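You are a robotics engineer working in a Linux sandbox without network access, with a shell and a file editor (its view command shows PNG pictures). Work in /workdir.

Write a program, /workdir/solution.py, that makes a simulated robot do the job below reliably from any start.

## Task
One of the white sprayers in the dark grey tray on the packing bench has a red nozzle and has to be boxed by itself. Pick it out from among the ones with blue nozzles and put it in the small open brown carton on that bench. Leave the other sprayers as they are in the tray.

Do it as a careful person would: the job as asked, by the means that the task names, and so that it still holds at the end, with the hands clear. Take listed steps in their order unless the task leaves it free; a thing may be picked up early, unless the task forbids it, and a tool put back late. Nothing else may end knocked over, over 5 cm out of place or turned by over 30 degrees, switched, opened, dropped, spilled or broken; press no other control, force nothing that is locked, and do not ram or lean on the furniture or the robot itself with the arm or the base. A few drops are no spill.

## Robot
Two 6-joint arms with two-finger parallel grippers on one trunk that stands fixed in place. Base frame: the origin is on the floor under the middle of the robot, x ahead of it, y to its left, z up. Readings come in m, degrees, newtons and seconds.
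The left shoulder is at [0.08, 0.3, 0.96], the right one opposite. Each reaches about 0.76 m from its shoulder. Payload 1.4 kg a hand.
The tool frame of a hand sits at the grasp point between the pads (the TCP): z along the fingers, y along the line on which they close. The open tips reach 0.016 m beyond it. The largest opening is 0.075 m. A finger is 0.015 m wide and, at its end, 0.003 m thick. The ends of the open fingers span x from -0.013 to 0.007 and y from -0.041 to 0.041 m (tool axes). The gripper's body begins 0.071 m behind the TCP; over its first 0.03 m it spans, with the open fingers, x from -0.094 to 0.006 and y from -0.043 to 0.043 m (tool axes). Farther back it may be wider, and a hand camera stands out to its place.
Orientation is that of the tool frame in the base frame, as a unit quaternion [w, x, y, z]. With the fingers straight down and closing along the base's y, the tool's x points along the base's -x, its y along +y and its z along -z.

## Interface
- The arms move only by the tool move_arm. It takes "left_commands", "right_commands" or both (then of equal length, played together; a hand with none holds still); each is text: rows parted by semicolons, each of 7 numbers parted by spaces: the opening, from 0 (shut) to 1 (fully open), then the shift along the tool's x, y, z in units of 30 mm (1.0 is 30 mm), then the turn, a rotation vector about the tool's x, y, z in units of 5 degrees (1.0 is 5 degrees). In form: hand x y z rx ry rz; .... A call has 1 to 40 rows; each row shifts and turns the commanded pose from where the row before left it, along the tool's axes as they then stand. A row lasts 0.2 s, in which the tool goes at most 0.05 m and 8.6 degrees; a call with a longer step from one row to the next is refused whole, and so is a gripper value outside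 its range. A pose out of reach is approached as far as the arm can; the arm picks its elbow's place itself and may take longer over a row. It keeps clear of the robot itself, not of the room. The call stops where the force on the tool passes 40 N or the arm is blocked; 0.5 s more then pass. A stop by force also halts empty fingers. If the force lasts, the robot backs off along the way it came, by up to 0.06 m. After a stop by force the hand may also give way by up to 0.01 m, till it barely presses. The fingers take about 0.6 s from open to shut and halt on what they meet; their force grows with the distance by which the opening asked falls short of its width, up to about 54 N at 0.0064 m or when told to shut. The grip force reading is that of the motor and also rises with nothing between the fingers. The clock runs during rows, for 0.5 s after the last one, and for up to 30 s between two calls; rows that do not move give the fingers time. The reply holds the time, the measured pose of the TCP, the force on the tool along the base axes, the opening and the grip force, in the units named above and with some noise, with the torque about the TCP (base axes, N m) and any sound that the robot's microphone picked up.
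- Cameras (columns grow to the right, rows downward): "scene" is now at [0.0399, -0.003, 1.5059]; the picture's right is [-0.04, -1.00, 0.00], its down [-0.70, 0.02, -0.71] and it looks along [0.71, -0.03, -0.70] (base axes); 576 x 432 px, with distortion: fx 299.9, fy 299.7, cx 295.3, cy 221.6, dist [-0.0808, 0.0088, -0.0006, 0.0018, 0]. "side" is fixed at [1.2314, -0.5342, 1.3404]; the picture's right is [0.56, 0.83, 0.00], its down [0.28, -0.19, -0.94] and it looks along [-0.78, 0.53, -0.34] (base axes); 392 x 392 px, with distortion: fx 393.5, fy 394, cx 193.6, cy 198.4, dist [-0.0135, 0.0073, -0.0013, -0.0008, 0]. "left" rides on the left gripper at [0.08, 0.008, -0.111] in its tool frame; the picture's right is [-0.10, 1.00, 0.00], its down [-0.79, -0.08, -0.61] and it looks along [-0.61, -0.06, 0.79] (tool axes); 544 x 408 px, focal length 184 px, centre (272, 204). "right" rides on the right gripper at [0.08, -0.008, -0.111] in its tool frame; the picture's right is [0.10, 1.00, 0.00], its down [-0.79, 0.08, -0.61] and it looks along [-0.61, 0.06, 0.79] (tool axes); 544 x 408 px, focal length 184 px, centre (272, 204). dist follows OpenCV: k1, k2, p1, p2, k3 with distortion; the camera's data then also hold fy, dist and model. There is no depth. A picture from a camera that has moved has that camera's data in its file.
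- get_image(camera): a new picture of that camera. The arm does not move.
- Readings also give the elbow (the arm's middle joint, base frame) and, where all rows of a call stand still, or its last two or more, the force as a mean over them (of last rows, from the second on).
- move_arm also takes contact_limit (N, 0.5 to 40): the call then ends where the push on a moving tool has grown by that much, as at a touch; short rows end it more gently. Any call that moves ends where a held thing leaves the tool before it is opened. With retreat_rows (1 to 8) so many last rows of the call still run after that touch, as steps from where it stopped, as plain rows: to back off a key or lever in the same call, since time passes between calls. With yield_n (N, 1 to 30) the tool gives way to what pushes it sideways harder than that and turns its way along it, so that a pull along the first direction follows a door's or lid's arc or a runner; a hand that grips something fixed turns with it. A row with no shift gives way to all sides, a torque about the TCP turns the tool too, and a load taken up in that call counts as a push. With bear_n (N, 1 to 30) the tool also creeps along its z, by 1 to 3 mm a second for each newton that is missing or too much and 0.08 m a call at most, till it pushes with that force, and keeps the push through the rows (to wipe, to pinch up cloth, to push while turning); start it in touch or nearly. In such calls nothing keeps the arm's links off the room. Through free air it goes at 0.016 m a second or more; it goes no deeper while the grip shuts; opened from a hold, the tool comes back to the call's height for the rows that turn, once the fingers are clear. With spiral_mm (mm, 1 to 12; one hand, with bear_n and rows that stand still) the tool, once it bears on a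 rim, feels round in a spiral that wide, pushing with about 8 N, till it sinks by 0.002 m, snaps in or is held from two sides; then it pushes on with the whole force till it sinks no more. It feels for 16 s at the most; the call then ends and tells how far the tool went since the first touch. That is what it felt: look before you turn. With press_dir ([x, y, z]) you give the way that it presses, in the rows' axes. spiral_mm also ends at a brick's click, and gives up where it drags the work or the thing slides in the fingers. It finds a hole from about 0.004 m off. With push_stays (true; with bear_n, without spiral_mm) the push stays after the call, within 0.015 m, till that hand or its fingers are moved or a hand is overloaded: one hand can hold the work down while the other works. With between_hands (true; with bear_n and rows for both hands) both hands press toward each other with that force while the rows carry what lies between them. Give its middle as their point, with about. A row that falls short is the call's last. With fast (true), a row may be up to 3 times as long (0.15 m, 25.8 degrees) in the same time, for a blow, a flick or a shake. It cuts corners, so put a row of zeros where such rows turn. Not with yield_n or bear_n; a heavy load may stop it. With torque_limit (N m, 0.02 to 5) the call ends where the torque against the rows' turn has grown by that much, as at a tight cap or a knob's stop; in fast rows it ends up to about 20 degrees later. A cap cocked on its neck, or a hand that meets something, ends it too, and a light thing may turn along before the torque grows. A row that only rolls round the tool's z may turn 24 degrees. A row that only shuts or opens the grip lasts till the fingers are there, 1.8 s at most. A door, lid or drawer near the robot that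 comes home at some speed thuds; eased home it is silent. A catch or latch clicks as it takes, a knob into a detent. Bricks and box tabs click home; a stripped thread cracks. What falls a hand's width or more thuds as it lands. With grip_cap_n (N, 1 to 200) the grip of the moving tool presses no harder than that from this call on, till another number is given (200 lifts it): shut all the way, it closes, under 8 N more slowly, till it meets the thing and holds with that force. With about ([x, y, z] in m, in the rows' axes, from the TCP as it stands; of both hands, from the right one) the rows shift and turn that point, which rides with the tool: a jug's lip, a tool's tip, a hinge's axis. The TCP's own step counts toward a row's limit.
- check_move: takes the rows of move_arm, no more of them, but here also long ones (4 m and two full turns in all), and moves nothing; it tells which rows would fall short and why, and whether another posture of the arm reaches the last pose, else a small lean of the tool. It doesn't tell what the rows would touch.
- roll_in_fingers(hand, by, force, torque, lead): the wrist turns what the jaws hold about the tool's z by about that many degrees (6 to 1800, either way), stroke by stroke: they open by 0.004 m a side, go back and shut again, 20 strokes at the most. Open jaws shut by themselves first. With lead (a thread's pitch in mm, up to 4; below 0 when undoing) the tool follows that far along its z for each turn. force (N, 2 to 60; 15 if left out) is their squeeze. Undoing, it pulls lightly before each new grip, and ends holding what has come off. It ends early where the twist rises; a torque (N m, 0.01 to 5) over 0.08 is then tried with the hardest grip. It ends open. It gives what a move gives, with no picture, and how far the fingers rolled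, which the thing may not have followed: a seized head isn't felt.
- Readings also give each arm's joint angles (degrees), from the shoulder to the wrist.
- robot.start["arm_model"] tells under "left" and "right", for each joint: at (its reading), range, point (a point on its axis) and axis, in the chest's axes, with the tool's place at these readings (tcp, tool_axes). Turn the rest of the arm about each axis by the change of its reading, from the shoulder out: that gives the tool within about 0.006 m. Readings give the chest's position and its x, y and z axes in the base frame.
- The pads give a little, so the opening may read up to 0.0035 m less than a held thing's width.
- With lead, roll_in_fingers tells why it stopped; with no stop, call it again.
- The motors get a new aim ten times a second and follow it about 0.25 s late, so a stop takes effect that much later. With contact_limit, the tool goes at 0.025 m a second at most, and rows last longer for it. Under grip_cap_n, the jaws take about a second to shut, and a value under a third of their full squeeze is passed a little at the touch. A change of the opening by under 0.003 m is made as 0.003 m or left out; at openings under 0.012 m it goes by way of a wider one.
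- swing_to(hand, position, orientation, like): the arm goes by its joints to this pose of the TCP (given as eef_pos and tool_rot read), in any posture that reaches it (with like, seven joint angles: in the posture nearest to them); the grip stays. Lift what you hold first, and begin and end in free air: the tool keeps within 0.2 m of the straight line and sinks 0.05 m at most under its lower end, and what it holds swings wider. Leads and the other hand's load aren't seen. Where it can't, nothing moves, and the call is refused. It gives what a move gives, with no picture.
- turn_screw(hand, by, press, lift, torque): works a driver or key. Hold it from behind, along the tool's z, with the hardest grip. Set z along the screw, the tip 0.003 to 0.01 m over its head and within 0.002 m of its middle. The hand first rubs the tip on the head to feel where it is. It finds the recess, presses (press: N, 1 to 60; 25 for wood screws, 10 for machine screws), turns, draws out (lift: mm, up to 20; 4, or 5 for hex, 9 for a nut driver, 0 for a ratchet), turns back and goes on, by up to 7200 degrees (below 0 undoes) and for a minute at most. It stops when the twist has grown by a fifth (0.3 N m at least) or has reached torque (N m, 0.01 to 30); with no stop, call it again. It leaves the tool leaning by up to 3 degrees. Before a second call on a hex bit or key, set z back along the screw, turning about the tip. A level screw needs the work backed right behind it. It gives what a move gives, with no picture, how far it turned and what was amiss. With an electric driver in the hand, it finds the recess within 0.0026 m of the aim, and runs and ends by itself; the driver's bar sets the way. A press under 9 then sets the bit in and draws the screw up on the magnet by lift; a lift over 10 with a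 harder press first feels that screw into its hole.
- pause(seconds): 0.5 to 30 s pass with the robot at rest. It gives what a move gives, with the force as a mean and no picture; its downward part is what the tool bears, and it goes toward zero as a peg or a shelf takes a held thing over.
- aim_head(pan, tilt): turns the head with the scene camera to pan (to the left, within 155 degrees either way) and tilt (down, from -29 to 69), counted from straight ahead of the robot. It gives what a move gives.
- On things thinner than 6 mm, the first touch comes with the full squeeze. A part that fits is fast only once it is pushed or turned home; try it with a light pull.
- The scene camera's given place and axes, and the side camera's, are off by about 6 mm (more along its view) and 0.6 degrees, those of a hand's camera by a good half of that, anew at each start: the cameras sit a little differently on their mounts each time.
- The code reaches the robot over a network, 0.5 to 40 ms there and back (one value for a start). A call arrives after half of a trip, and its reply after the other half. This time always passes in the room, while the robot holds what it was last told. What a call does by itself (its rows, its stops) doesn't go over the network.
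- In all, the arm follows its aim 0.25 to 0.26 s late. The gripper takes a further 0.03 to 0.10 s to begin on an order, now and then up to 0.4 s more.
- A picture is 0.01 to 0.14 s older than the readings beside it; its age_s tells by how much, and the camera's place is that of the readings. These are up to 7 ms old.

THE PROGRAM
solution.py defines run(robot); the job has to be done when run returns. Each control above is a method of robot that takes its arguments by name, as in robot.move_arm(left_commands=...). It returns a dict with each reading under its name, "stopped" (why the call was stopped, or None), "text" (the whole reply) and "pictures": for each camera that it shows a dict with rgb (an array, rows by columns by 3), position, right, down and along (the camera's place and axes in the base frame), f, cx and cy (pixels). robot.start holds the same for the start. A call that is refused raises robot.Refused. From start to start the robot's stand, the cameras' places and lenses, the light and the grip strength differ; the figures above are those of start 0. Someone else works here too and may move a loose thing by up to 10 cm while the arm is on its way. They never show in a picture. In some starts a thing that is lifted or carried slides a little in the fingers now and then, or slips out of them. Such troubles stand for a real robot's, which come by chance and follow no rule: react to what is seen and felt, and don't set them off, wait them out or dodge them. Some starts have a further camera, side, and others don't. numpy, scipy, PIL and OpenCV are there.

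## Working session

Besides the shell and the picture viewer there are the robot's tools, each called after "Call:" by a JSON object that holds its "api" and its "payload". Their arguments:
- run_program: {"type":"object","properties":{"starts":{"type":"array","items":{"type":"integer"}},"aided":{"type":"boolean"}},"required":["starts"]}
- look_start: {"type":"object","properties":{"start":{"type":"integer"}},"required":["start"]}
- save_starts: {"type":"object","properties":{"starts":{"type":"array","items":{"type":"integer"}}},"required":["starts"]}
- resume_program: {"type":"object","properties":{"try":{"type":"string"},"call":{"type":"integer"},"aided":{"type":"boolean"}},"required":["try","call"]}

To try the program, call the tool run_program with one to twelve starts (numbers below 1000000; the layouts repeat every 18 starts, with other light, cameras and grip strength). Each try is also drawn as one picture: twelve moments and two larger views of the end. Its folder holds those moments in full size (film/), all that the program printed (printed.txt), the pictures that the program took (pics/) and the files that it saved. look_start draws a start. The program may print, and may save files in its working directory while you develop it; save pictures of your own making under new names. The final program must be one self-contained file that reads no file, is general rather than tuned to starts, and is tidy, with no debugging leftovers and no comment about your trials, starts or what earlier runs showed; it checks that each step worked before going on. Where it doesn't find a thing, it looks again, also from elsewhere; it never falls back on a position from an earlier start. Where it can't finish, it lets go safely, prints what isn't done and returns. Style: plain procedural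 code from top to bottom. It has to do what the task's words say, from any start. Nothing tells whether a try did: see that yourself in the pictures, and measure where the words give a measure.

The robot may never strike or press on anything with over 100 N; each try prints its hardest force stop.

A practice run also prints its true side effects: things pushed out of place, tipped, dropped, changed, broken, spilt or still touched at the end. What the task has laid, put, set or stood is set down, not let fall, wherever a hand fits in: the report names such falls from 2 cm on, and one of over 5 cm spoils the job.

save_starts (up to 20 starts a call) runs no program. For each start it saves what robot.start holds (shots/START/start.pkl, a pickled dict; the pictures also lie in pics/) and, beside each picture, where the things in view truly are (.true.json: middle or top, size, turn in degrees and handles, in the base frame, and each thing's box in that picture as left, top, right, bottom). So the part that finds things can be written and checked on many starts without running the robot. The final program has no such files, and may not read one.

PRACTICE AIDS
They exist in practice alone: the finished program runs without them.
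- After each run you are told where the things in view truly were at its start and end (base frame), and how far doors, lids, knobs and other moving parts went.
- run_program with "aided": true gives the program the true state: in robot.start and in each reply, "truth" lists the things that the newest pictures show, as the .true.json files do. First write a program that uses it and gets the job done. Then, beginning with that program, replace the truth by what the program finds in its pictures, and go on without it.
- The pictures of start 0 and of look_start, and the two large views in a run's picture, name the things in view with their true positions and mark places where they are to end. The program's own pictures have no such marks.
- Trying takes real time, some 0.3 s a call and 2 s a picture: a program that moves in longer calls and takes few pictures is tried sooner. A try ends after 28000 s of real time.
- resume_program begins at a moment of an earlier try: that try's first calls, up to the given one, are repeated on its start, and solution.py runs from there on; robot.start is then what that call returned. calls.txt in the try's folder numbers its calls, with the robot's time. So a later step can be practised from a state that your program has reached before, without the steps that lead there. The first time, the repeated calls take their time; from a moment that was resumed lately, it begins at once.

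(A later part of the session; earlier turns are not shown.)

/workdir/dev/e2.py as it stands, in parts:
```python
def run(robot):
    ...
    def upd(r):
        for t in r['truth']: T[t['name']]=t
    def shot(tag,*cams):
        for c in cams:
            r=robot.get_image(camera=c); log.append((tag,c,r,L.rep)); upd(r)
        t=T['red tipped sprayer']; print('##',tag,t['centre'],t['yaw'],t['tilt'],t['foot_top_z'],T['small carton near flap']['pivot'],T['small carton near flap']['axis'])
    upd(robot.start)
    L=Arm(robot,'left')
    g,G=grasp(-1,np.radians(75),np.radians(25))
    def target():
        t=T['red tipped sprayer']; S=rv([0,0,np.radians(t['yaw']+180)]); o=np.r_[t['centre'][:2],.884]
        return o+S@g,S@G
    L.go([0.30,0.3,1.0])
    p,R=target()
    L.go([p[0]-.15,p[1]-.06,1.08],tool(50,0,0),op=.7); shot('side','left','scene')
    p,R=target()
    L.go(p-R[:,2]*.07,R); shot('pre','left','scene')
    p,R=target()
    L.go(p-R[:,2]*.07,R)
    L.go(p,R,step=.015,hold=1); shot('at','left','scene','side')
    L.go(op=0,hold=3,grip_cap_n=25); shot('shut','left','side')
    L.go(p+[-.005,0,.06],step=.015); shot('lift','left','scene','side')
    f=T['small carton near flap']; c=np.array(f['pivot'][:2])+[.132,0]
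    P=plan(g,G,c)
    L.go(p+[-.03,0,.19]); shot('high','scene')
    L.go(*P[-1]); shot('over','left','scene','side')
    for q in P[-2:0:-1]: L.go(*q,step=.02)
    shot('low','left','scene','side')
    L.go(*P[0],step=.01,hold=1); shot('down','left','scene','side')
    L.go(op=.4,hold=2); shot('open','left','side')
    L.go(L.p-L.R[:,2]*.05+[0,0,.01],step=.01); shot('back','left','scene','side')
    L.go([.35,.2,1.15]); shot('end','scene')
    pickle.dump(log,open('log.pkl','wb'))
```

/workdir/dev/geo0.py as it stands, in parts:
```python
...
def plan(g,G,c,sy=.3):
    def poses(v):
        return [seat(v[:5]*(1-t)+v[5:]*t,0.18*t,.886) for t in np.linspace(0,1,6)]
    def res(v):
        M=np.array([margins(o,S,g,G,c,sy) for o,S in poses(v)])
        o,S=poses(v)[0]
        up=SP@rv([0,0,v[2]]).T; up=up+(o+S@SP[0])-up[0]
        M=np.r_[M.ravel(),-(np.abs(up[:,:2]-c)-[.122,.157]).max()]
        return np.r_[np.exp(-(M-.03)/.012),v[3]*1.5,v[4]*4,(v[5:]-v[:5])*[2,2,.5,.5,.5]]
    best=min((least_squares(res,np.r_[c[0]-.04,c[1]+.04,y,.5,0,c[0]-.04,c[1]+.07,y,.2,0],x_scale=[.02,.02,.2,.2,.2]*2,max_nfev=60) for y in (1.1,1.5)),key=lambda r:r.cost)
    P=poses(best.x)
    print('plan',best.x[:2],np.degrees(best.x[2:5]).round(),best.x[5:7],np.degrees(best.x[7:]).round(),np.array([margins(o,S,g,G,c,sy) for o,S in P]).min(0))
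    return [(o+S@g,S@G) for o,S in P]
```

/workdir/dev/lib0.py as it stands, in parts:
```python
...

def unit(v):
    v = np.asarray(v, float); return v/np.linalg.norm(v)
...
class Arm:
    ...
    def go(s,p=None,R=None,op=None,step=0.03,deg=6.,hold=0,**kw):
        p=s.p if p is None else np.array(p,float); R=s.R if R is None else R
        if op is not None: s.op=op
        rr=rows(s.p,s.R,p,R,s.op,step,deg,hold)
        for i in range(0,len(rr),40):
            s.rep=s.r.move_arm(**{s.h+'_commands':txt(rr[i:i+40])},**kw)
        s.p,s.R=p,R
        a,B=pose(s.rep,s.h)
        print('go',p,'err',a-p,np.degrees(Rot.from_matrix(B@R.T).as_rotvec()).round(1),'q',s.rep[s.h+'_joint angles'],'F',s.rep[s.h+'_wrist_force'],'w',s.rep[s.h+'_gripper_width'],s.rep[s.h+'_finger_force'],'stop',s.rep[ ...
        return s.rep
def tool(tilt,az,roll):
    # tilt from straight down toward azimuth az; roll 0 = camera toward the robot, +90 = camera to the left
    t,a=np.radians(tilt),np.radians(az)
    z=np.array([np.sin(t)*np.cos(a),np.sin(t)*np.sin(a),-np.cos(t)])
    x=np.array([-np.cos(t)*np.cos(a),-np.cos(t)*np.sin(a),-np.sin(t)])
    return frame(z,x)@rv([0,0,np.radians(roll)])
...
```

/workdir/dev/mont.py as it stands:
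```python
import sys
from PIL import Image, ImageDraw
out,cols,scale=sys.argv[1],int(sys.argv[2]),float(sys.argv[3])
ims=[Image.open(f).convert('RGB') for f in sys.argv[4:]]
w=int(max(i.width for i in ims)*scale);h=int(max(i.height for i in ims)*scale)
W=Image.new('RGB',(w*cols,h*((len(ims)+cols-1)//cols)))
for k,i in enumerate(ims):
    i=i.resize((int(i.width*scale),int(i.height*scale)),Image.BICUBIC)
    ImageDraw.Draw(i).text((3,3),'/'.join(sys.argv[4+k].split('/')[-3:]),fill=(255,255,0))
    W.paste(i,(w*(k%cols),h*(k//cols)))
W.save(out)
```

Call:
{"api": "run_program", "payload": {"starts": [0], "aided": true}}

```text
start 0: the program ran to its end; ended at 32 s after 45 calls; force stops 0; side effects: none; picture: runs/003_start0/film.png
truly, at the start (base frame, m): red tipped sprayer middle [0.571, 0.258, 0.954], turned -88.0 degrees; trigger sprayer middle [0.575, 0.371, 0.954], turned -92.0 degrees; sprayer trigger middle [0.574, 0.342, 0.921], turned to -0.0 degrees (shut 0.0, open 20.0); sprayer trigger middle [0.572, 0.229, 0.921], turned to -0.0 degrees (shut 0.0, open 20.0); small carton near flap middle [0.504, -0.11, 0.974], turned to 158.0 degrees (shut -90.0, open 158.0); trigger sprayer middle [0.575, 0.484, 0.954], turned -92.0 degrees; sprayer trigger middle [0.574, 0.455, 0.921], turned to -0.0 degrees (shut 0.0, open 20.0); trigger sprayer middle [0.639, 0.371, 0.954], turned -89.0 degrees; grey lane tray middle [0.64, 0.33, 0.894], turned -90.0 degrees; sprayer trigger middle [0.64, 0.342, 0.921], turned to -0.0 degrees (shut 0.0, open 20.0); sprayer trigger middle [0.64, 0.229, 0.921], turned to -0.0 degrees (shut 0.0, open 20.0); trigger sprayer middle [0.639, 0.258, 0.954], turned -89.0 degrees; trigger sprayer middle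 [0.639, 0.484, 0.954], turned -89.0 degrees; small carton right flap middle [0.66, -0.301, 0.969], turned to 158.0 degrees (shut -90.0, open 158.0); sprayer trigger middle [0.64, 0.455, 0.921], turned to -0.0 degrees (shut 0.0, open 20.0); trigger sprayer middle [0.708, 0.371, 0.954], turned -91.0 degrees
truly, at the end (base frame, m): red tipped sprayer middle [0.622, -0.081, 0.956], turned -96.0 degrees; small carton near flap middle [0.504, -0.11, 0.974], turned to 158.0 degrees (shut -90.0, open 158.0); trigger sprayer middle [0.575, 0.371, 0.954], turned -92.0 degrees; sprayer trigger middle [0.574, 0.342, 0.921], turned to -0.0 degrees (shut 0.0, open 20.0); small carton right flap middle [0.66, -0.301, 0.969], turned to 158.0 degrees (shut -90.0, open 158.0); sprayer trigger middle [0.619, -0.109, 0.923], turned to -0.0 degrees (shut 0.0, open 20.0); sprayer trigger middle [0.64, 0.229, 0.921], turned to -0.0 degrees (shut 0.0, open 20.0); trigger sprayer middle [0.639, 0.258, 0.954], turned -89.0 degrees; small carton left flap middle [0.66, 0.081, 0.969], turned to 158.0 degrees (shut -90.0, open 158.0); trigger sprayer middle [0.639, 0.371, 0.954], turned -89.0 degrees; sprayer trigger middle [0.64, 0.342, 0.921], turned to -0.0 degrees (shut 0.0, open 20.0); trigger sprayer middle [0.575, 0.484, 0.954], turned -92.0 degrees; small open carton middle [0.66, -0.11, 0.955], turned -90.0 degrees; sprayer trigger middle [0.574, 0.455, 0.921], turned to -0.0 degrees (shut 0.0, open 20.0); grey lane tray middle [0.64, 0.33, 0.894], turned -90.0 degrees; sprayer trigger middle [0.707, 0.229, 0.921], turned to -0.0 degrees (shut 0.0, open 20.0)
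truly, parts that move: sprayer trigger turns from 0 (shut) to 20 (open) degrees: -0 at the start, -0 to -0 on the way, -0 at the end; sprayer trigger turns from 0 (shut) to 20 (open) degrees: -0 at the start, -0 to -0 on the way, -0 at the end; small carton near flap turns from -90 (shut) to 158 (open) degrees: 158 at the start, 158 to 158 on the way, 158 at the end; sprayer trigger turns from 0 (shut) to 20 (open) degrees: -0 at the start, -0 to -0 on the way, -0 at the end; sprayer trigger turns from 0 (shut) to 20 (open) degrees: -0 at the start, -0 to -0 on the way, -0 at the end; sprayer trigger turns from 0 (shut) to 20 (open) degrees: -0 at the start, -0 to -0 on the way, -0 at the end; small carton right flap turns from -90 (shut) to 158 (open) degrees: 158 at the start, 158 to 158 on the way, 158 at the end; sprayer trigger turns from 0 (shut) to 20 (open) degrees: -0 at the start, -0 to -0 on the way, -0 at the end
528, -0.11, 1.032] [0.0, -1.0, 0.0]
plan [ 0.6369 -0.0853] [66. 25. -8.] [ 0.612  -0.0779] [100.  12. -22.] [0.0488 0.0374 0.0339 0.2053]
go [0.5413 0.325  1.2052] err [ 0.0013  0.0008 -0.0063] [0.1 0.9 0.3] q [-18.5, 9.5, 0.0, 77.1, 28.8, 55.1, 66.8] F [-3.3, -3.0, -5.2] w 0.0031 28.0 stop None t 16.8 []
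## high [0.547, 0.252, 1.141] -81.0 8 [1.066, 1.216] [0.528, -0.11, 1.032] [0.0, -1.0, 0.0]
go [ 0.5548 -0.0501  1.2203] err [-0.0005 -0.0001 -0.0043] [ 0.4  0.9 -0.2] q [41.5, 23.4, 0.0, 69.1, 1.8, 125.8, 65.1] F [-6.3, 8.0, -5.3] w 0.0031 28.0 stop None t 20.0 []
## over [0.596, -0.101, 1.144] -70.0 18 [1.06, 1.228] [0.528, -0.11, 1.032] [0.0, -1.0, 0.0]
go [ 0.5701 -0.0511  1.1914] err [-0.0011  0.0002  0.0045] [-0.3 -0.5  0.1] q [38.4, 25.0, 0.0, 69.3, 1.9, 117.2, 64.3] F [-3.9, 3.0, -2.1] w 0.0031 28.0 stop None t 20.9 []
go [ 0.585  -0.0542  1.162 ] err [-0.0022 -0.0004 -0.0016] [0.1 0.2 0.3] q [35.7, 28.0, 0.0, 69.0, 2.9, 108.9, 62.8] F [1.8, -2.0, 1.3] w 0.0031 27.6 stop None t 22.1 []
go [ 0.5991 -0.0591  1.1319] err [-0.0026 -0.0016 -0.0006] [-0.3  0.2  0.1] q [33.2, 32.6, 0.0, 65.3, 5.1, 100.5, 60.5] F [-6.3, 4.4, -3.9] w 0.0031 27.7 stop None t 23.0 []
go [ 0.6119 -0.0658  1.1012] err [-0.0022 -0.0024  0.0011] [-0.   0.3  0.5] q [31.5, 38.5, 0.0, 59.1, 8.8, 93.4, 57.1] F [-4.0, 1.4, -0.4] w 0.0031 27.9 stop None t 23.9 []
## low [0.614, -0.115, 1.017] -93.0 20 [0.919, 1.114] [0.528, -0.11, 1.032] [0.0, -1.0, 0.0]
go [ 0.6232 -0.0741  1.0697] err [-0.0018 -0.0009  0.0019] [-0.2  0.   0.3] q [29.9, 45.3, 0.0, 51.7, 12.3, 86.3, 52.8] F [-8.3, 4.3, -2.6] w 0.0031 28.4 stop None t 25.5 []
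## down [0.618, -0.117, 0.984] -100.0 22 [0.884, 1.084] [0.528, -0.11, 1.032] [0.0, -1.0, 0.0]
go [ 0.6232 -0.0741  1.0697] err [-0.0026 -0.0022  0.0024] [-0.2  0.   0.3] q [30.0, 45.2, 0.0, 51.7, 12.4, 86.4, 52.9] F [-0.2, -0.5, 0.2] w 0.03 0.2 stop None t 27.7 []
## open [0.62, -0.112, 0.979] -98.0 18 [0.883, 1.075] [0.528, -0.11, 1.032] [0.0, -1.0, 0.0]
go [ 0.5841 -0.0477  1.0963] err [ 0.0017 -0.0032 -0.0092] [0.3 1.  0.1] q [29.5, 33.4, 0.0, 67.0, 10.0, 85.8, 52.5] F [-0.8, 0.0, -0.3] w 0.03 0.0 stop None t 29.5 []
## back [0.622, -0.081, 0.956] -96.0 0 [0.886, 1.026] [0.528, -0.11, 1.032] [0.0, -1.0, 0.0]
go [0.35 0.2  1.15] err [ 0.0031 -0.0022  0.0036] [-0.  -0.4  0.2] q [-3.0, -31.7, 0.0, 117.7, 27.2, 55.6, 40.0] F [1.3, -2.2, -0.7] w 0.03 0.1 stop None t 32.4 []
## end [0.622, -0.081, 0.956] -96.0 0 [0.886, 1.026] [0.528, -0.11, 1.032] [0.0, -1.0, 0.0]
```

```bash
cd /workdir; head -16 runs/003_start0/printed.txt | cut -c1-200; P=runs/003_start0/pics; python3 dev/mont.py v/a.png 4 0.8 $(ls $P/*left.png | tail -n +2) ; python3 dev/mont.py v/b.png 4 1 $(ls $P/*side.png | tail -n +2)
```

```text
go [0.3 0.3 1. ] err [ 0.0002 -0.0003 -0.0038] [ 0.   0.8 -0.1] q [0.2, 3.3, 0.0, 97.6, 79.7, 90.2, 0.0] F [-0.6, 0.3, -2.9] w 0.0749 0.1 stop None t 1.4 []
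go [0.4213 0.265  1.08  ] err [ 0.0003 -0.0002 -0.0015] [ 0.   0.6 -0.1] q [7.5, -12.4, 0.0, 104.6, 38.7, 95.6, 4.8] F [2.3, 1.4, 1.4] w 0.053 0.1 stop None t 3.7 []
## side [0.571, 0.258, 0.954] -88.0 0 [0.884, 1.024] [0.528, -0.11, 1.032] [0.0, -1.0, 0.0]
go [0.5092 0.347  1.0389] err [-0.0001 -0.0011  0.0035] [ 0.6 -0.2  0.2] q [-23.4, 4.8, 0.0, 118.8, -7.6, 50.5, 63.8] F [0.4, -0.1, 1.7] w 0.053 0.1 stop None t 6.8 []
## pre [0.571, 0.258, 0.954] -88.0 0 [0.884, 1.024] [0.528, -0.11, 1.032] [0.0, -1.0, 0.0]
go [0.5092 0.347  1.0389] err [-0.0001 -0.0011  0.0034] [ 0.8 -0.3  0.1] q [-23.4, 4.8, 0.0, 118.8, -7.6, 50.6, 63.8] F [-0.3, -0.4, 1.8] w 0.053 0.1 stop None t 7.6 []
go [0.5713 0.325  1.0152] err [-0.0047 -0.0004 -0.0013] [ 0.1  0.5 -0.2] q [-17.3, 17.0, 0.0, 111.0, -13.1, 55.6, 67.1] F [-3.8, 0.2, -0.5] w 0.053 0.2 stop None t 9.3 []
## at [0.571, 0.258, 0.954] -88.0 0 [0.884, 1.024] [0.528, -0.11, 1.032] [0.0, -1.0, 0.0]
go [0.5713 0.325  1.0152] err [-0.0026  0.0001  0.001 ] [ 0.1  0.1 -0.1] q [-17.3, 17.2, 0.0, 110.6, -13.5, 55.7, 67.4] F [-2.9, 0.0, 0.0] w 0.0031 27.8 stop None t 13.1 []
## shut [0.571, 0.254, 0.959] -84.0 7 [0.884, 1.035] [0.528, -0.11, 1.032] [0.0, -1.0, 0.0]
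go [0.5663 0.325  1.0752] err [-0.0017 -0.     -0.0114] [-0.2  1.2  0.1] q [-17.4, 13.3, 0.0, 103.4, -1.2, 55.7, 67.4] F [-2.1, -1.4, -3.9] w 0.0031 28.4 stop None t 14.6 []
## lift [0.566, 0.252, 1.007] -84.0 8 [0.931, 1.083] [0.528, -0.11, 1.032] [0.0, -1.0, 0.0]
plan [ 0.6369 -0.0853] [66. 25. -8.] [ 0.612  -0.0779] [100.  12. -22.] [0.0488 0.0374 0.0339 0.2053]
go [0.5413 0.325  1.2052] err [ 0.0013  0.0008 -0.0063] [0.1 0.9 0.3] q [-18.5, 9.5, 0.0, 77.1, 28.8, 55.1, 66.8] F [-3.3, -3.0, -5.2] w 0.0031 28.0 stop None t 16.8 []
## high [0.547, 0.252, 1.141] -81.0 8 [1.066, 1.216] [0.528, -0.11, 1.032] [0.0, -1.0, 0.0]
go [ 0.5548 -0.0501  1.2203] err [-0.0005 -0.0001 -0.0043] [ 0.4  0.9 -0.2] q [41.5, 23.4, 0.0, 69.1, 1.8, 125.8, 65.1] F [-6.3, 8.0, -5.3] w 0.0031 28.0 stop None t 20.0 []
```

View /workdir/v/a.png

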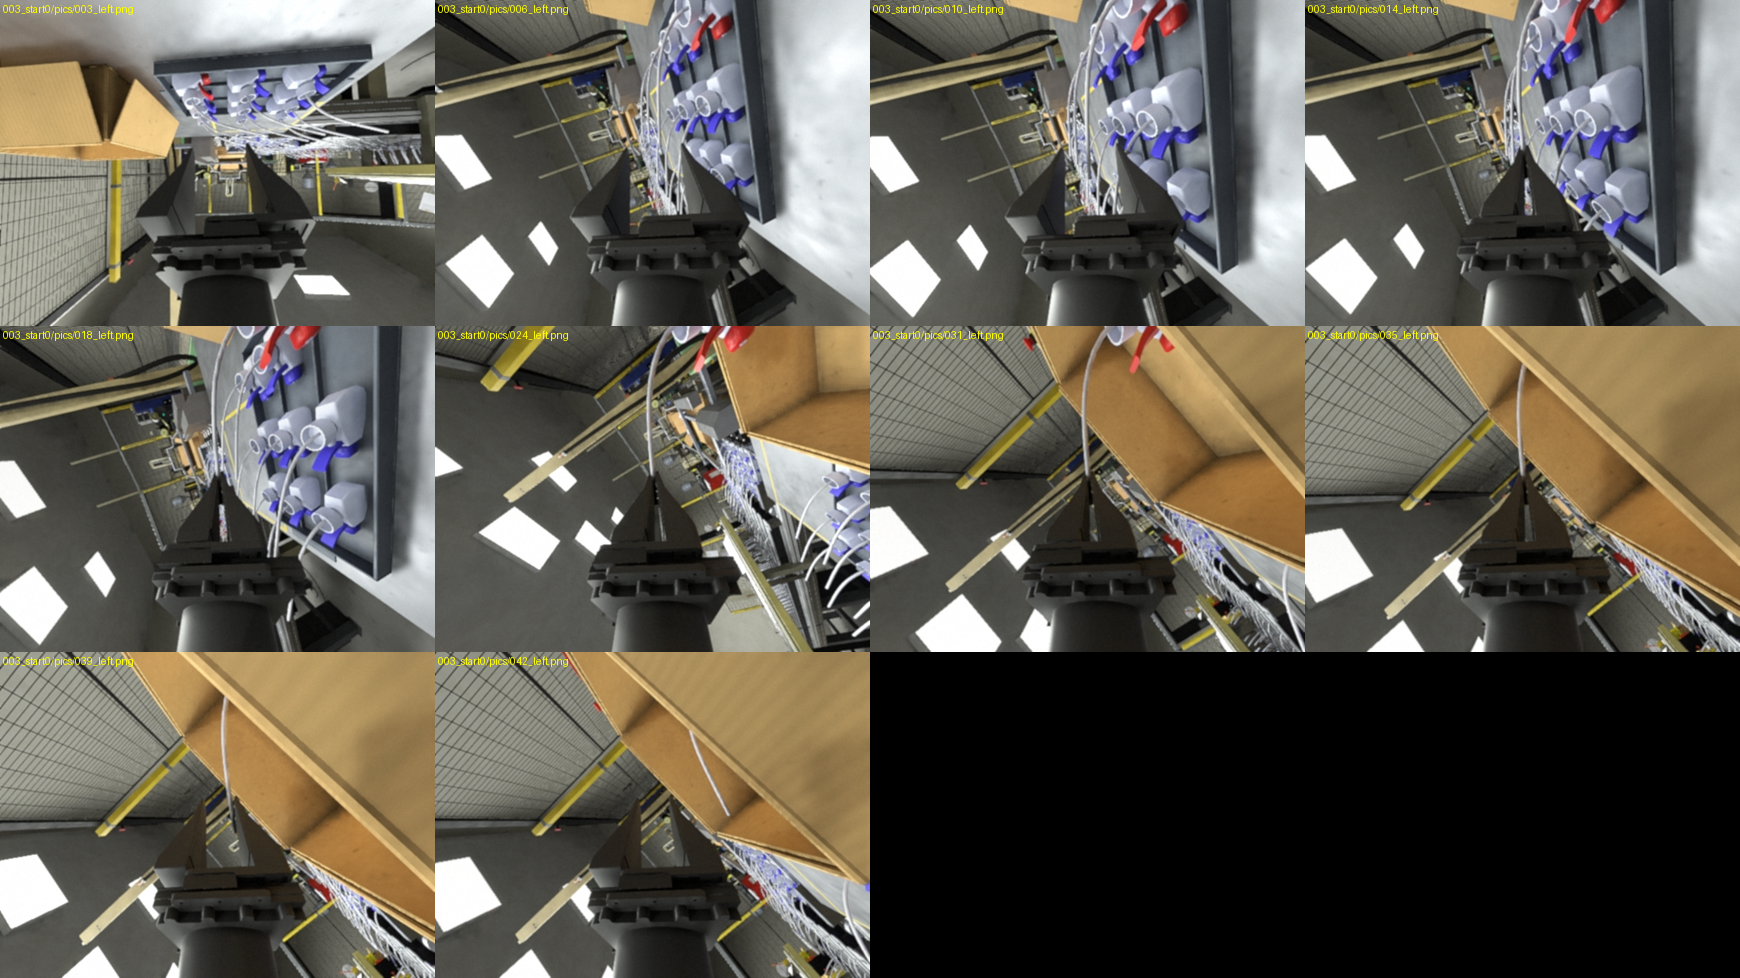

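View /workdir/v/b.png

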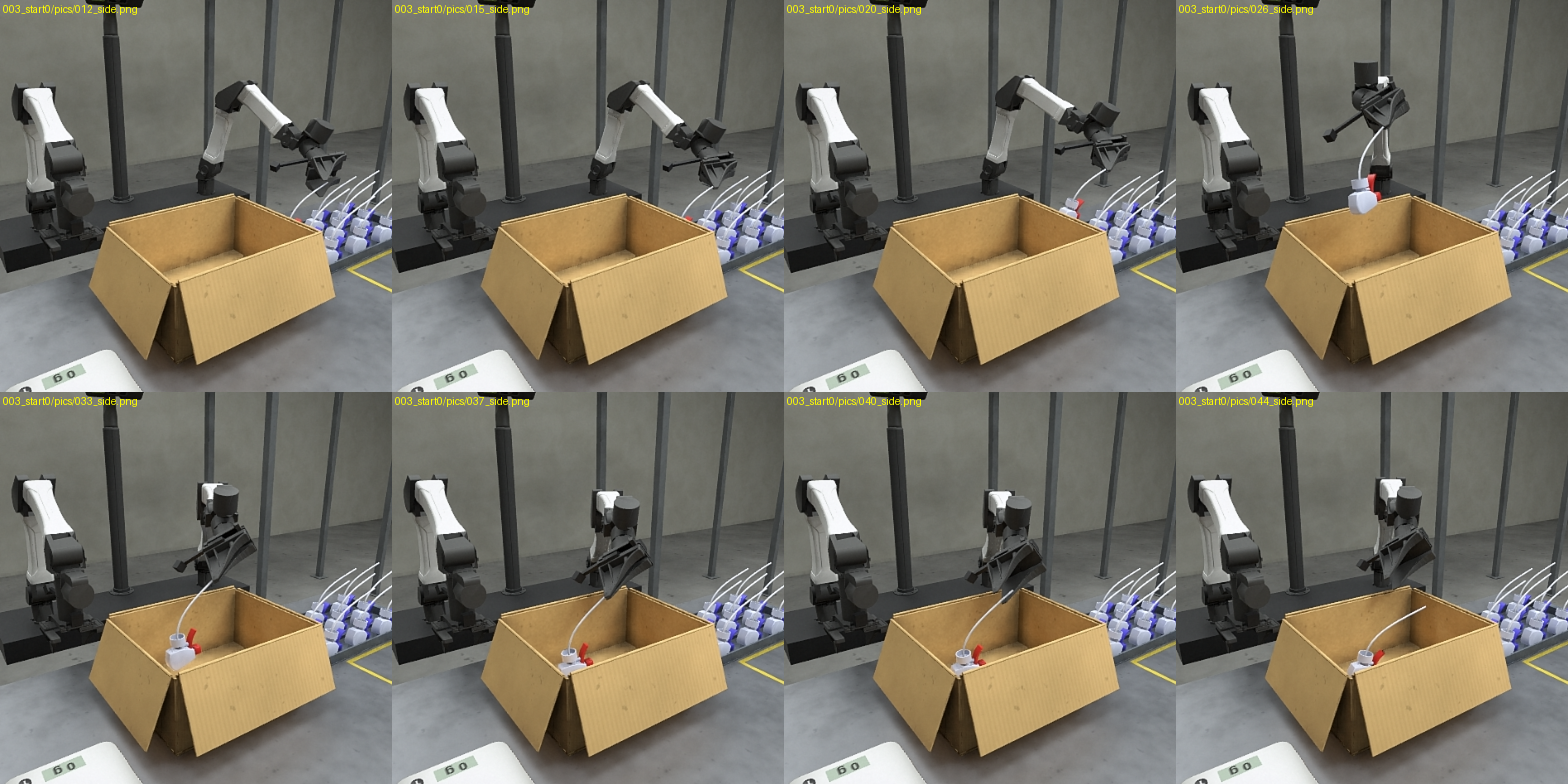

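```bash
cd /workdir/dev; python3 - <<'EOF'
s=open('e2.py').read()
s=s.replace("""    L.go([p[0]-.15,p[1]-.06,1.08],tool(50,0,0),op=.7); shot('side','left','scene')
    p,R=target()
    L.go(p-R[:,2]*.07,R); shot('pre','left','scene')
    p,R=target()
    L.go(p-R[:,2]*.07,R)
""","""    L.go([0.33,0.3,1.12],tool(45,0,0)); shot('start','scene')
    L.go(p-R[:,2]*.09+[0,-.08,.11],R,op=.7); shot('look','left','scene')
    p,R=target()
    L.go(p-R[:,2]*.06+[0,-.03,.04],R); shot('look2','left')
    p,R=target()
    L.go(p-R[:,2]*.04,R); shot('pre','left','scene')
    p,R=target()
    L.go(p-R[:,2]*.04,R)
""").replace(",'side')",")").replace("np.radians(75),np.radians(25)","np.radians(70),np.radians(30)").replace("L.go(*P[-1]); shot('over','left','scene')","L.go(*P[-1]); shot('over','left','scene','right')")
s=s.replace("shot('low','left','scene')","").replace("shot('open','left')","").replace("shot('high','scene')","shot('high','scene','left')")
s=s.replace("    pickle.dump(log","    print('.'*1500)\n    pickle.dump(log")
open('e3.py','w').write(s.replace("    print('.'*1500)\n",""))
s=open('lib0.py').read().replace("        print('go'","        LOG('go'").replace("def unit(v):","def LOG(*a): print(*a,file=open('log.txt','a'))\ndef unit(v):")
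open('lib0.py','w').write(s)
EOF
sed -i "s/print('##'/LOG('##'/" e3.py; sed -i "s/print('plan'/LOG('plan'/" geo0.py; cat lib0.py geo0.py e3.py > ../solution.py; python3 -c "import cv2,scipy,numpy;print(cv2.__version__,scipy.__version__,numpy.__version__)"
```

```text
4.12.0 1.16.1 2.3.5
```

Call:
{"api": "run_program", "payload": {"starts": [1,2,3,4,5,6,7,8,9,10,11,12], "aided": true}}

```text
start 1: the program ran to its end; ended at 33 s after 40 calls; force stops 0; side effects: none; picture: runs/004_start1/film.png
truly, at the start (base frame, m): red tipped sprayer middle [0.521, 0.258, 0.954], turned -88.0 degrees; small open carton top [0.61, -0.11, 0.886], turned -90.0 degrees; trigger sprayer middle [0.525, 0.371, 0.954], turned -92.0 degrees; sprayer trigger middle [0.524, 0.342, 0.921], turned to -0.0 degrees (shut 0.0, open 20.0); sprayer trigger middle [0.522, 0.229, 0.921], turned to -0.0 degrees (shut 0.0, open 20.0); trigger sprayer middle [0.525, 0.484, 0.954], turned -92.0 degrees; small carton near flap middle [0.454, -0.11, 0.974], turned to 158.0 degrees (shut -90.0, open 158.0); sprayer trigger middle [0.524, 0.455, 0.921], turned to -0.0 degrees (shut 0.0, open 20.0); trigger sprayer middle [0.589, 0.371, 0.954], turned -89.0 degrees; grey lane tray middle [0.59, 0.33, 0.894], turned -90.0 degrees; sprayer trigger middle [0.59, 0.342, 0.921], turned to -0.0 degrees (shut 0.0, open 20.0); sprayer trigger middle [0.59, 0.229, 0.921], turned to -0.0 degrees (shut 0.0, open 20.0); trigger sprayer middle [0.589, 0.258, 0.954], turned -89.0 degrees; trigger sprayer middle [0.589, 0.484, 0.954], turned -89.0 degrees; small carton right flap middle [0.61, -0.301, 0.969], turned to 158.0 degrees (shut -90.0, open 158.0); sprayer trigger middle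 [0.59, 0.455, 0.921], turned to -0.0 degrees (shut 0.0, open 20.0)
truly, at the end (base frame, m): red tipped sprayer middle [0.592, -0.089, 0.956], turned -99.0 degrees; small open carton top [0.61, -0.11, 0.886], turned -90.0 degrees; small carton near flap middle [0.454, -0.11, 0.974], turned to 158.0 degrees (shut -90.0, open 158.0); trigger sprayer middle [0.525, 0.371, 0.954], turned -92.0 degrees; small carton right flap middle [0.61, -0.301, 0.969], turned to 158.0 degrees (shut -90.0, open 158.0); sprayer trigger middle [0.524, 0.342, 0.921], turned to -0.0 degrees (shut 0.0, open 20.0); sprayer trigger middle [0.59, 0.229, 0.921], turned to -0.0 degrees (shut 0.0, open 20.0); small carton left flap middle [0.61, 0.081, 0.969], turned to 158.0 degrees (shut -90.0, open 158.0); trigger sprayer middle [0.589, 0.258, 0.954], turned -89.0 degrees; sprayer trigger middle [0.588, -0.117, 0.923], turned to -0.0 degrees (shut 0.0, open 20.0); trigger sprayer middle [0.589, 0.371, 0.954], turned -89.0 degrees; sprayer trigger middle [0.59, 0.342, 0.921], turned to -0.0 degrees (shut 0.0, open 20.0); small open carton middle [0.61, -0.11, 0.955], turned -90.0 degrees; trigger sprayer middle [0.525, 0.484, 0.954], turned -92.0 degrees; grey lane tray middle [0.59, 0.33, 0.894], turned -90.0 degrees; sprayer trigger middle [0.657, 0.229, 0.921], turned to -0.0 degrees (shut 0.0, open 20.0)
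truly, parts that move: sprayer trigger turns from 0 (shut) to 20 (open) degrees: -0 at the start, -0 to -0 on the way, -0 at the end; sprayer trigger turns from 0 (shut) to 20 (open) degrees: -0 at the start, -0 to -0 on the way, -0 at the end; small carton near flap turns from -90 (shut) to 158 (open) degrees: 158 at the start, 158 to 158 on the way, 158 at the end; sprayer trigger turns from 0 (shut) to 20 (open) degrees: -0 at the start, -0 to -0 on the way, -0 at the end; sprayer trigger turns from 0 (shut) to 20 (open) degrees: -0 at the start, -0 to -0 on the way, -0 at the end; sprayer trigger turns from 0 (shut) to 20 (open) degrees: -0 at the start, -0 to -0 on the way, -0 at the end; small carton right flap turns from -90 (shut) to 158 (open) degrees: 158 at the start, 158 to 158 on the way, 158 at the end; sprayer trigger turns from 0 (shut) to 20 (open) degrees: -0 at the start, -0 to -0 on the way, -0 at the end

start 2: the program ran to its end; ended at 33 s after 40 calls; force stops 0; side effects: none; picture: runs/004_start2/film.png
truly, at the start (base frame, m): red tipped sprayer middle [0.571, 0.208, 0.954], turned -88.0 degrees; small open carton top [0.66, -0.16, 0.886], turned -90.0 degrees; small carton near flap middle [0.504, -0.16, 0.974], turned to 158.0 degrees (shut -90.0, open 158.0); sprayer trigger middle [0.574, 0.292, 0.921], turned to -0.0 degrees (shut 0.0, open 20.0); trigger sprayer middle [0.575, 0.321, 0.954], turned -92.0 degrees; trigger sprayer middle [0.575, 0.434, 0.954], turned -92.0 degrees; sprayer trigger middle [0.574, 0.405, 0.921], turned to -0.0 degrees (shut 0.0, open 20.0); sprayer trigger middle [0.572, 0.179, 0.921], turned to -0.0 degrees (shut 0.0, open 20.0); grey lane tray middle [0.64, 0.28,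 0.894], turned -90.0 degrees; sprayer trigger middle [0.64, 0.292, 0.921], turned to -0.0 degrees (shut 0.0, open 20.0); trigger sprayer middle [0.639, 0.321, 0.954], turned -89.0 degrees; trigger sprayer middle [0.639, 0.434, 0.954], turned -89.0 degrees; sprayer trigger middle [0.64, 0.405, 0.921], turned to -0.0 degrees (shut 0.0, open 20.0); sprayer trigger middle [0.64, 0.179, 0.921], turned to -0.0 degrees (shut 0.0, open 20.0); small carton right flap middle [0.66, -0.351, 0.969], turned to 158.0 degrees (shut -90.0, open 158.0); trigger sprayer middle [0.639, 0.208, 0.954], turned -89.0 degrees
truly, at the end (base frame, m): red tipped sprayer middle [0.58, -0.105, 0.956], turned -63.0 degrees; small open carton top [0.66, -0.16, 0.886], turned -90.0 degrees; small carton near flap middle [0.504, -0.16, 0.974], turned to 158.0 degrees (shut -90.0, open 158.0); trigger sprayer middle [0.576, 0.321, 0.954], turned -93.0 degrees; sprayer trigger middle [0.574, 0.293, 0.921], turned to -0.0 degrees (shut 0.0, open 20.0); sprayer trigger middle [0.593, -0.131, 0.923], turned to -0.0 degrees (shut 0.0, open 20.0); sprayer trigger middle [0.64, 0.179, 0.921], turned to -0.0 degrees (shut 0.0, open 20.0); trigger sprayer middle [0.575, 0.434, 0.954], turned -92.0 degrees; small carton right flap middle [0.66, -0.351, 0.969], turned to 158.0 degrees (shut -90.0, open 158.0); trigger sprayer middle [0.639, 0.208, 0.954], turned -89.0 degrees; sprayer trigger middle [0.64, 0.292, 0.921], turned to -0.0 degrees (shut 0.0, open 20.0); trigger sprayer middle [0.639, 0.321, 0.954], turned -89.0 degrees; small open carton middle [0.66, -0.16, 0.955], turned -90.0 degrees; small carton left flap middle [0.66, 0.031, 0.969], turned to 158.0 degrees (shut -90.0, open 158.0); grey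 lane tray middle [0.64, 0.28, 0.894], turned -90.0 degrees; trigger sprayer middle [0.639, 0.434, 0.954], turned -89.0 degrees
truly, parts that move: small carton near flap turns from -90 (shut) to 158 (open) degrees: 158 at the start, 158 to 158 on the way, 158 at the end; sprayer trigger turns from 0 (shut) to 20 (open) degrees: -0 at the start, -0 to -0 on the way, -0 at the end; sprayer trigger turns from 0 (shut) to 20 (open) degrees: -0 at the start, -0 to -0 on the way, -0 at the end; sprayer trigger turns from 0 (shut) to 20 (open) degrees: -0 at the start, -0 to -0 on the way, -0 at the end; sprayer trigger turns from 0 (shut) to 20 (open) degrees: -0 at the start, -0 to -0 on the way, -0 at the end; sprayer trigger turns from 0 (shut) to 20 (open) degrees: -0 at the start, -0 to -0 on the way, -0 at the end; sprayer trigger turns from 0 (shut) to 20 (open) degrees: -0 at the start, -0 to -0 on the way, -0 at the end; small carton right flap turns from -90 (shut) to 158 (open) degrees: 158 at the start, 158 to 158 on the way, 158 at the end

start 3: the program ran to its end; ended at 32 s after 40 calls; force stops 0; side effects: red tipped sprayer was let fall 2 cm into its place; picture: runs/004_start3/film.png
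truly, at the start (base frame, m): red tipped sprayer middle [0.571, 0.258, 0.954], turned -88.0 degrees; trigger sprayer middle [0.575, 0.371, 0.954], turned -92.0 degrees; sprayer trigger middle [0.574, 0.342, 0.921], turned to -0.0 degrees (shut 0.0, open 20.0); sprayer trigger middle [0.572, 0.229, 0.921], turned to -0.0 degrees (shut 0.0, open 20.0); small carton near flap middle [0.504, -0.11, 0.974], turned to 158.0 degrees (shut -90.0, open 158.0); trigger sprayer middle [0.575, 0.484, 0.954], turned -92.0 degrees; sprayer trigger middle [0.574, 0.455, 0.921], turned to -0.0 degrees (shut 0.0, open 20.0); trigger sprayer middle [0.639, 0.371, 0.954], turned -89.0 degrees; grey lane tray middle [0.64, 0.33, 0.894], turned -90.0 degrees; sprayer trigger middle [0.64, 0.342, 0.921], turned to -0.0 degrees (shut 0.0, open 20.0); sprayer trigger middle [0.64, 0.229, 0.921], turned to -0.0 degrees (shut 0.0, open 20.0); trigger sprayer middle [0.639, 0.258, 0.954], turned -89.0 degrees; trigger sprayer middle [0.639, 0.484, 0.954], turned -89.0 degrees; small carton right flap middle [0.66, -0.301, 0.969], turned to 158.0 degrees (shut -90.0, open 158.0); sprayer trigger middle [0.64, 0.455, 0.921], turned to -0.0 degrees (shut 0.0, open 20.0); trigger sprayer middle [0.708, 0.371, 0.954], turned -91.0 degrees
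truly, at the end (base frame, m): red tipped sprayer middle [0.646, -0.092, 0.956], turned -93.0 degrees; small carton near flap middle [0.504, -0.11, 0.974], turned to 158.0 degrees (shut -90.0, open 158.0); trigger sprayer middle [0.575, 0.371, 0.954], turned -92.0 degrees; sprayer trigger middle [0.574, 0.342, 0.921], turned to -0.0 degrees (shut 0.0, open 20.0); small carton right flap middle [0.66, -0.301, 0.969], turned to 158.0 degrees (shut -90.0, open 158.0); sprayer trigger middle [0.64, 0.229, 0.921], turned to -0.0 degrees (shut 0.0, open 20.0); sprayer trigger middle [0.645, -0.12, 0.923], turned to -0.0 degrees (shut 0.0, open 20.0); trigger sprayer middle [0.639, 0.258, 0.954], turned -89.0 degrees; small carton left flap middle [0.66, 0.081, 0.969], turned to 158.0 degrees (shut -90.0, open 158.0); small open carton middle [0.66, -0.11, 0.955], turned -90.0 degrees; trigger sprayer middle [0.639, 0.371, 0.954], turned -89.0 degrees; sprayer trigger middle [0.64, 0.342, 0.921], turned to -0.0 degrees (shut 0.0, open 20.0); trigger sprayer middle [0.575, 0.484, 0.954], turned -92.0 degrees; sprayer trigger middle [0.574, 0.455, 0.921], turned to -0.0 degrees (shut 0.0, open 20.0); grey lane tray middle [0.64, 0.33, 0.894], turned -90.0 degrees; sprayer trigger middle [0.707, 0.229, 0.921], turned to -0.0 degrees (shut 0.0, open 20.0)
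truly, parts that move: sprayer trigger turns from 0 (shut) to 20 (open) degrees: -0 at the start, -0 to -0 on the way, -0 at the end; sprayer trigger turns from 0 (shut) to 20 (open) degrees: -0 at the start, -0 to -0 on the way, -0 at the end; small carton near flap turns from -90 (shut) to 158 (open) degrees: 158 at the start, 158 to 158 on the way, 158 at the end; sprayer trigger turns from 0 (shut) to 20 (open) degrees: -0 at the start, -0 to -0 on the way, -0 at the end; sprayer trigger turns from 0 (shut) to 20 (open) degrees: -0 at the start, -0 to -0 on the way, -0 at the end; sprayer trigger turns from 0 (shut) to 20 (open) degrees: -0 at the start, -0 to -0 on the way, -0 at the end; small carton right flap turns from -90 (shut) to 158 (open) degrees: 158 at the start, 158 to 158 on the way, 158 at the end; sprayer trigger turns from 0 (shut) to 20 (open) degrees: -0 at the start, -0 to -0 on the way, -0 at the end

start 4: the program ran to its end; ended at 33 s after 40 calls; force stops 0; side effects: none; picture: runs/004_start4/film.png
truly, at the start (base frame, m): red tipped sprayer middle [0.521, 0.258, 0.954], turned -88.0 degrees; trigger sprayer middle [0.525, 0.371, 0.954], turned -92.0 degrees; sprayer trigger middle [0.524, 0.342, 0.921], turned to -0.0 degrees (shut 0.0, open 20.0); sprayer trigger middle [0.522, 0.229, 0.921], turned to -0.0 degrees (shut 0.0, open 20.0); trigger sprayer middle [0.525, 0.484, 0.954], turned -92.0 degrees; small carton near flap middle [0.454, -0.11, 0.974], turned to 158.0 degrees (shut -90.0, open 158.0); sprayer trigger middle [0.524, 0.455, 0.921], turned to -0.0 degrees (shut 0.0, open 20.0); trigger sprayer middle [0.589, 0.371, 0.954], turned -89.0 degrees; grey lane tray middle [0.59, 0.33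, 0.894], turned -90.0 degrees; sprayer trigger middle [0.59, 0.342, 0.921], turned to -0.0 degrees (shut 0.0, open 20.0); sprayer trigger middle [0.59, 0.229, 0.921], turned to -0.0 degrees (shut 0.0, open 20.0); trigger sprayer middle [0.589, 0.258, 0.954], turned -89.0 degrees; trigger sprayer middle [0.589, 0.484, 0.954], turned -89.0 degrees; small carton right flap middle [0.61, -0.301, 0.969], turned to 158.0 degrees (shut -90.0, open 158.0); sprayer trigger middle [0.59, 0.455, 0.921], turned to -0.0 degrees (shut 0.0, open 20.0); trigger sprayer middle [0.658, 0.371, 0.954], turned -91.0 degrees
truly, at the end (base frame, m): red tipped sprayer middle [0.593, -0.101, 0.956], turned -103.0 degrees; small open carton top [0.61, -0.11, 0.886], turned -90.0 degrees; small carton near flap middle [0.454, -0.11, 0.974], turned to 158.0 degrees (shut -90.0, open 158.0); small carton right flap middle [0.61, -0.301, 0.969], turned to 158.0 degrees (shut -90.0, open 158.0); trigger sprayer middle [0.525, 0.371, 0.954], turned -92.0 degrees; sprayer trigger middle [0.524, 0.342, 0.921], turned to -0.0 degrees (shut 0.0, open 20.0); sprayer trigger middle [0.586, -0.128, 0.923], turned to -0.0 degrees (shut 0.0, open 20.0); sprayer trigger middle [0.59, 0.229, 0.921], turned to -0.0 degrees (shut 0.0, open 20.0); small carton left flap middle [0.61, 0.081, 0.969], turned to 158.0 degrees (shut -90.0, open 158.0); trigger sprayer middle [0.589, 0.258, 0.954], turned -89.0 degrees; small open carton middle [0.61, -0.11, 0.955], turned -90.0 degrees; trigger sprayer middle [0.589, 0.371, 0.954], turned -89.0 degrees; sprayer trigger middle [0.59, 0.342, 0.921], turned to -0.0 degrees (shut 0.0, open 20.0); trigger sprayer middle [0.525, 0.484, 0.954], turned -92.0 degrees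; grey lane tray middle [0.59, 0.33, 0.894], turned -90.0 degrees; sprayer trigger middle [0.657, 0.229, 0.921], turned to -0.0 degrees (shut 0.0, open 20.0)
truly, parts that move: sprayer trigger turns from 0 (shut) to 20 (open) degrees: -0 at the start, -0 to -0 on the way, -0 at the end; sprayer trigger turns from 0 (shut) to 20 (open) degrees: -0 at the start, -0 to -0 on the way, -0 at the end; small carton near flap turns from -90 (shut) to 158 (open) degrees: 158 at the start, 158 to 158 on the way, 158 at the end; sprayer trigger turns from 0 (shut) to 20 (open) degrees: -0 at the start, -0 to -0 on the way, -0 at the end; sprayer trigger turns from 0 (shut) to 20 (open) degrees: -0 at the start, -0 to -0 on the way, -0 at the end; sprayer trigger turns from 0 (shut) to 20 (open) degrees: -0 at the start, -0 to -0 on the way, -0 at the end; small carton right flap turns from -90 (shut) to 158 (open) degrees: 158 at the start, 158 to 158 on the way, 158 at the end; sprayer trigger turns from 0 (shut) to 20 (open) degrees: -0 at the start, -0 to -0 on the way, -0 at the end

start 5: the program ran to its end; ended at 33 s after 40 calls; force stops 0; side effects: none; picture: runs/004_start5/film.png
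truly, at the start (base frame, m): red tipped sprayer middle [0.571, 0.208, 0.954], turned -88.0 degrees; small carton near flap middle [0.504, -0.16, 0.974], turned to 158.0 degrees (shut -90.0, open 158.0); sprayer trigger middle [0.574, 0.292, 0.921], turned to -0.0 degrees (shut 0.0, open 20.0); trigger sprayer middle [0.575, 0.321, 0.954], turned -92.0 degrees; trigger sprayer middle [0.575, 0.434, 0.954], turned -92.0 degrees; sprayer trigger middle [0.574, 0.405, 0.921], turned to -0.0 degrees (shut 0.0, open 20.0); sprayer trigger middle [0.572, 0.179, 0.921], turned to -0.0 degrees (shut 0.0, open 20.0); grey lane tray middle [0.64, 0.28, 0.894], turned -90.0 degrees; sprayer trigger middle [0.64, 0.292, 0.921], turned to -0.0 degrees (shut 0.0, open 20.0); trigger sprayer middle [0.639, 0.321, 0.954], turned -89.0 degrees; trigger sprayer middle [0.639, 0.434, 0.954], turned -89.0 degrees; sprayer trigger middle [0.64, 0.405, 0.921], turned to -0.0 degrees (shut 0.0, open 20.0); sprayer trigger middle [0.64, 0.179, 0.921], turned to -0.0 degrees (shut 0.0, open 20.0); small carton right flap middle [0.66, -0.351, 0.969], turned to 158.0 degrees (shut -90.0, open 158.0); trigger sprayer middle [0.639, 0.208, 0.954], turned -89.0 degrees; small open carton middle [0.66, -0.16, 0.955], turned -90.0 degrees
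truly, at the end (base frame, m): red tipped sprayer middle [0.576, 0.208, 0.954], turned -91.0 degrees; small carton near flap middle [0.504, -0.16, 0.974], turned to 158.0 degrees (shut -90.0, open 158.0); sprayer trigger middle [0.575, 0.18, 0.921], turned to -0.0 degrees (shut 0.0, open 20.0); sprayer trigger middle [0.574, 0.292, 0.921], turned to -0.0 degrees (shut 0.0, open 20.0); trigger sprayer middle [0.575, 0.321, 0.954], turned -92.0 degrees; small carton right flap middle [0.66, -0.351, 0.969], turned to 158.0 degrees (shut -90.0, open 158.0); small open carton middle [0.66, -0.16, 0.955], turned -90.0 degrees; trigger sprayer middle [0.575, 0.434, 0.954], turned -92.0 degrees; sprayer trigger middle [0.64, 0.179, 0.921], turned to -0.0 degrees (shut 0.0, open 20.0); sprayer trigger middle [0.574, 0.405, 0.921], turned to -0.0 degrees (shut 0.0, open 20.0); trigger sprayer middle [0.639, 0.208, 0.954], turned -89.0 degrees; sprayer trigger middle [0.64, 0.292, 0.921], turned to -0.0 degrees (shut 0.0, open 20.0); trigger sprayer middle [0.639, 0.321, 0.954], turned -89.0 degrees; small carton left flap middle [0.66, 0.031, 0.969], turned to 158.0 degrees (shut -90.0, open 158.0); grey lane tray middle [0.64, 0.28, 0.894], turned -90.0 degrees; trigger sprayer middle [0.639, 0.434, 0.954], turned -89.0 degrees
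truly, parts that move: small carton near flap turns from -90 (shut) to 158 (open) degrees: 158 at the start, 158 to 158 on the way, 158 at the end; sprayer trigger turns from 0 (shut) to 20 (open) degrees: -0 at the start, -0 to -0 on the way, -0 at the end; sprayer trigger turns from 0 (shut) to 20 (open) degrees: -0 at the start, -0 to -0 on the way, -0 at the end; sprayer trigger turns from 0 (shut) to 20 (open) degrees: -0 at the start, -0 to -0 on the way, -0 at the end; sprayer trigger turns from 0 (shut) to 20 (open) degrees: -0 at the start, -0 to -0 on the way, -0 at the end; sprayer trigger turns from 0 (shut) to 20 (open) degrees: -0 at the start, -0 to -0 on the way, -0 at the end; sprayer trigger turns from 0 (shut) to 20 (open) degrees: -0 at the start, -0 to -0 on the way, -0 at the end; small carton right flap turns from -90 (shut) to 158 (open) degrees: 158 at the start, 158 to 158 on the way, 158 at the end

start 6: the program ran to its end; ended at 34 s after 40 calls; force stops 0; side effects: red tipped sprayer was let fall 2 cm into its place; picture: runs/004_start6/film.png
truly, at the start (base frame, m): red tipped sprayer middle [0.571, 0.258, 0.954], turned -88.0 degrees; trigger sprayer middle [0.575, 0.371, 0.954], turned -92.0 degrees; sprayer trigger middle [0.574, 0.342, 0.921], turned to -0.0 degrees (shut 0.0, open 20.0); sprayer trigger middle [0.572, 0.229, 0.921], turned to -0.0 degrees (shut 0.0, open 20.0); small carton near flap middle [0.504, -0.11, 0.974], turned to 158.0 degrees (shut -90.0, open 158.0); trigger sprayer middle [0.575, 0.484, 0.954], turned -92.0 degrees; sprayer trigger middle [0.574, 0.455, 0.921], turned to -0.0 degrees (shut 0.0, open 20.0); trigger sprayer middle [0.639, 0.371, 0.954], turned -89.0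 degrees; grey lane tray middle [0.64, 0.33, 0.894], turned -90.0 degrees; sprayer trigger middle [0.64, 0.342, 0.921], turned to -0.0 degrees (shut 0.0, open 20.0); sprayer trigger middle [0.64, 0.229, 0.921], turned to -0.0 degrees (shut 0.0, open 20.0); trigger sprayer middle [0.639, 0.258, 0.954], turned -89.0 degrees; trigger sprayer middle [0.639, 0.484, 0.954], turned -89.0 degrees; small carton right flap middle [0.66, -0.301, 0.969], turned to 158.0 degrees (shut -90.0, open 158.0); sprayer trigger middle [0.64, 0.455, 0.921], turned to -0.0 degrees (shut 0.0, open 20.0); trigger sprayer middle [0.708, 0.371, 0.954], turned -91.0 degrees
truly, at the end (base frame, m): red tipped sprayer middle [0.633, -0.085, 0.956], turned -86.0 degrees; small carton near flap middle [0.504, -0.11, 0.974], turned to 158.0 degrees (shut -90.0, open 158.0); trigger sprayer middle [0.575, 0.371, 0.954], turned -92.0 degrees; sprayer trigger middle [0.574, 0.342, 0.921], turned to -0.0 degrees (shut 0.0, open 20.0); small carton right flap middle [0.66, -0.301, 0.969], turned to 158.0 degrees (shut -90.0, open 158.0); sprayer trigger middle [0.64, 0.229, 0.921], turned to -0.0 degrees (shut 0.0, open 20.0); sprayer trigger middle [0.635, -0.114, 0.923], turned to -0.0 degrees (shut 0.0, open 20.0); trigger sprayer middle [0.639, 0.258, 0.954], turned -89.0 degrees; small carton left flap middle [0.66, 0.081, 0.969], turned to 158.0 degrees (shut -90.0, open 158.0); trigger sprayer middle [0.639, 0.371, 0.954], turned -89.0 degrees; sprayer trigger middle [0.64, 0.342, 0.921], turned to -0.0 degrees (shut 0.0, open 20.0); small open carton middle [0.66, -0.11, 0.955], turned -90.0 degrees; trigger sprayer middle [0.575, 0.484, 0.954], turned -92.0 degrees; sprayer trigger middle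 [0.574, 0.455, 0.921], turned to -0.0 degrees (shut 0.0, open 20.0); grey lane tray middle [0.64, 0.33, 0.894], turned -90.0 degrees; sprayer trigger middle [0.707, 0.229, 0.921], turned to -0.0 degrees (shut 0.0, open 20.0)
truly, parts that move: sprayer trigger turns from 0 (shut) to 20 (open) degrees: -0 at the start, -0 to -0 on the way, -0 at the end; sprayer trigger turns from 0 (shut) to 20 (open) degrees: -0 at the start, -0 to -0 on the way, -0 at the end; small carton near flap turns from -90 (shut) to 158 (open) degrees: 158 at the start, 158 to 158 on the way, 158 at the end; sprayer trigger turns from 0 (shut) to 20 (open) degrees: -0 at the start, -0 to -0 on the way, -0 at the end; sprayer trigger turns from 0 (shut) to 20 (open) degrees: -0 at the start, -0 to -0 on the way, -0 at the end; sprayer trigger turns from 0 (shut) to 20 (open) degrees: -0 at the start, -0 to -0 on the way, -0 at the end; small carton right flap turns from -90 (shut) to 158 (open) degrees: 158 at the start, 158 to 158 on the way, 158 at the end; sprayer trigger turns from 0 (shut) to 20 (open) degrees: -0 at the start, -0 to -0 on the way, -0 at the end

start 7: the program ran to its end; ended at 33 s after 40 calls; force stops 0; side effects: none; picture: runs/004_start7/film.png
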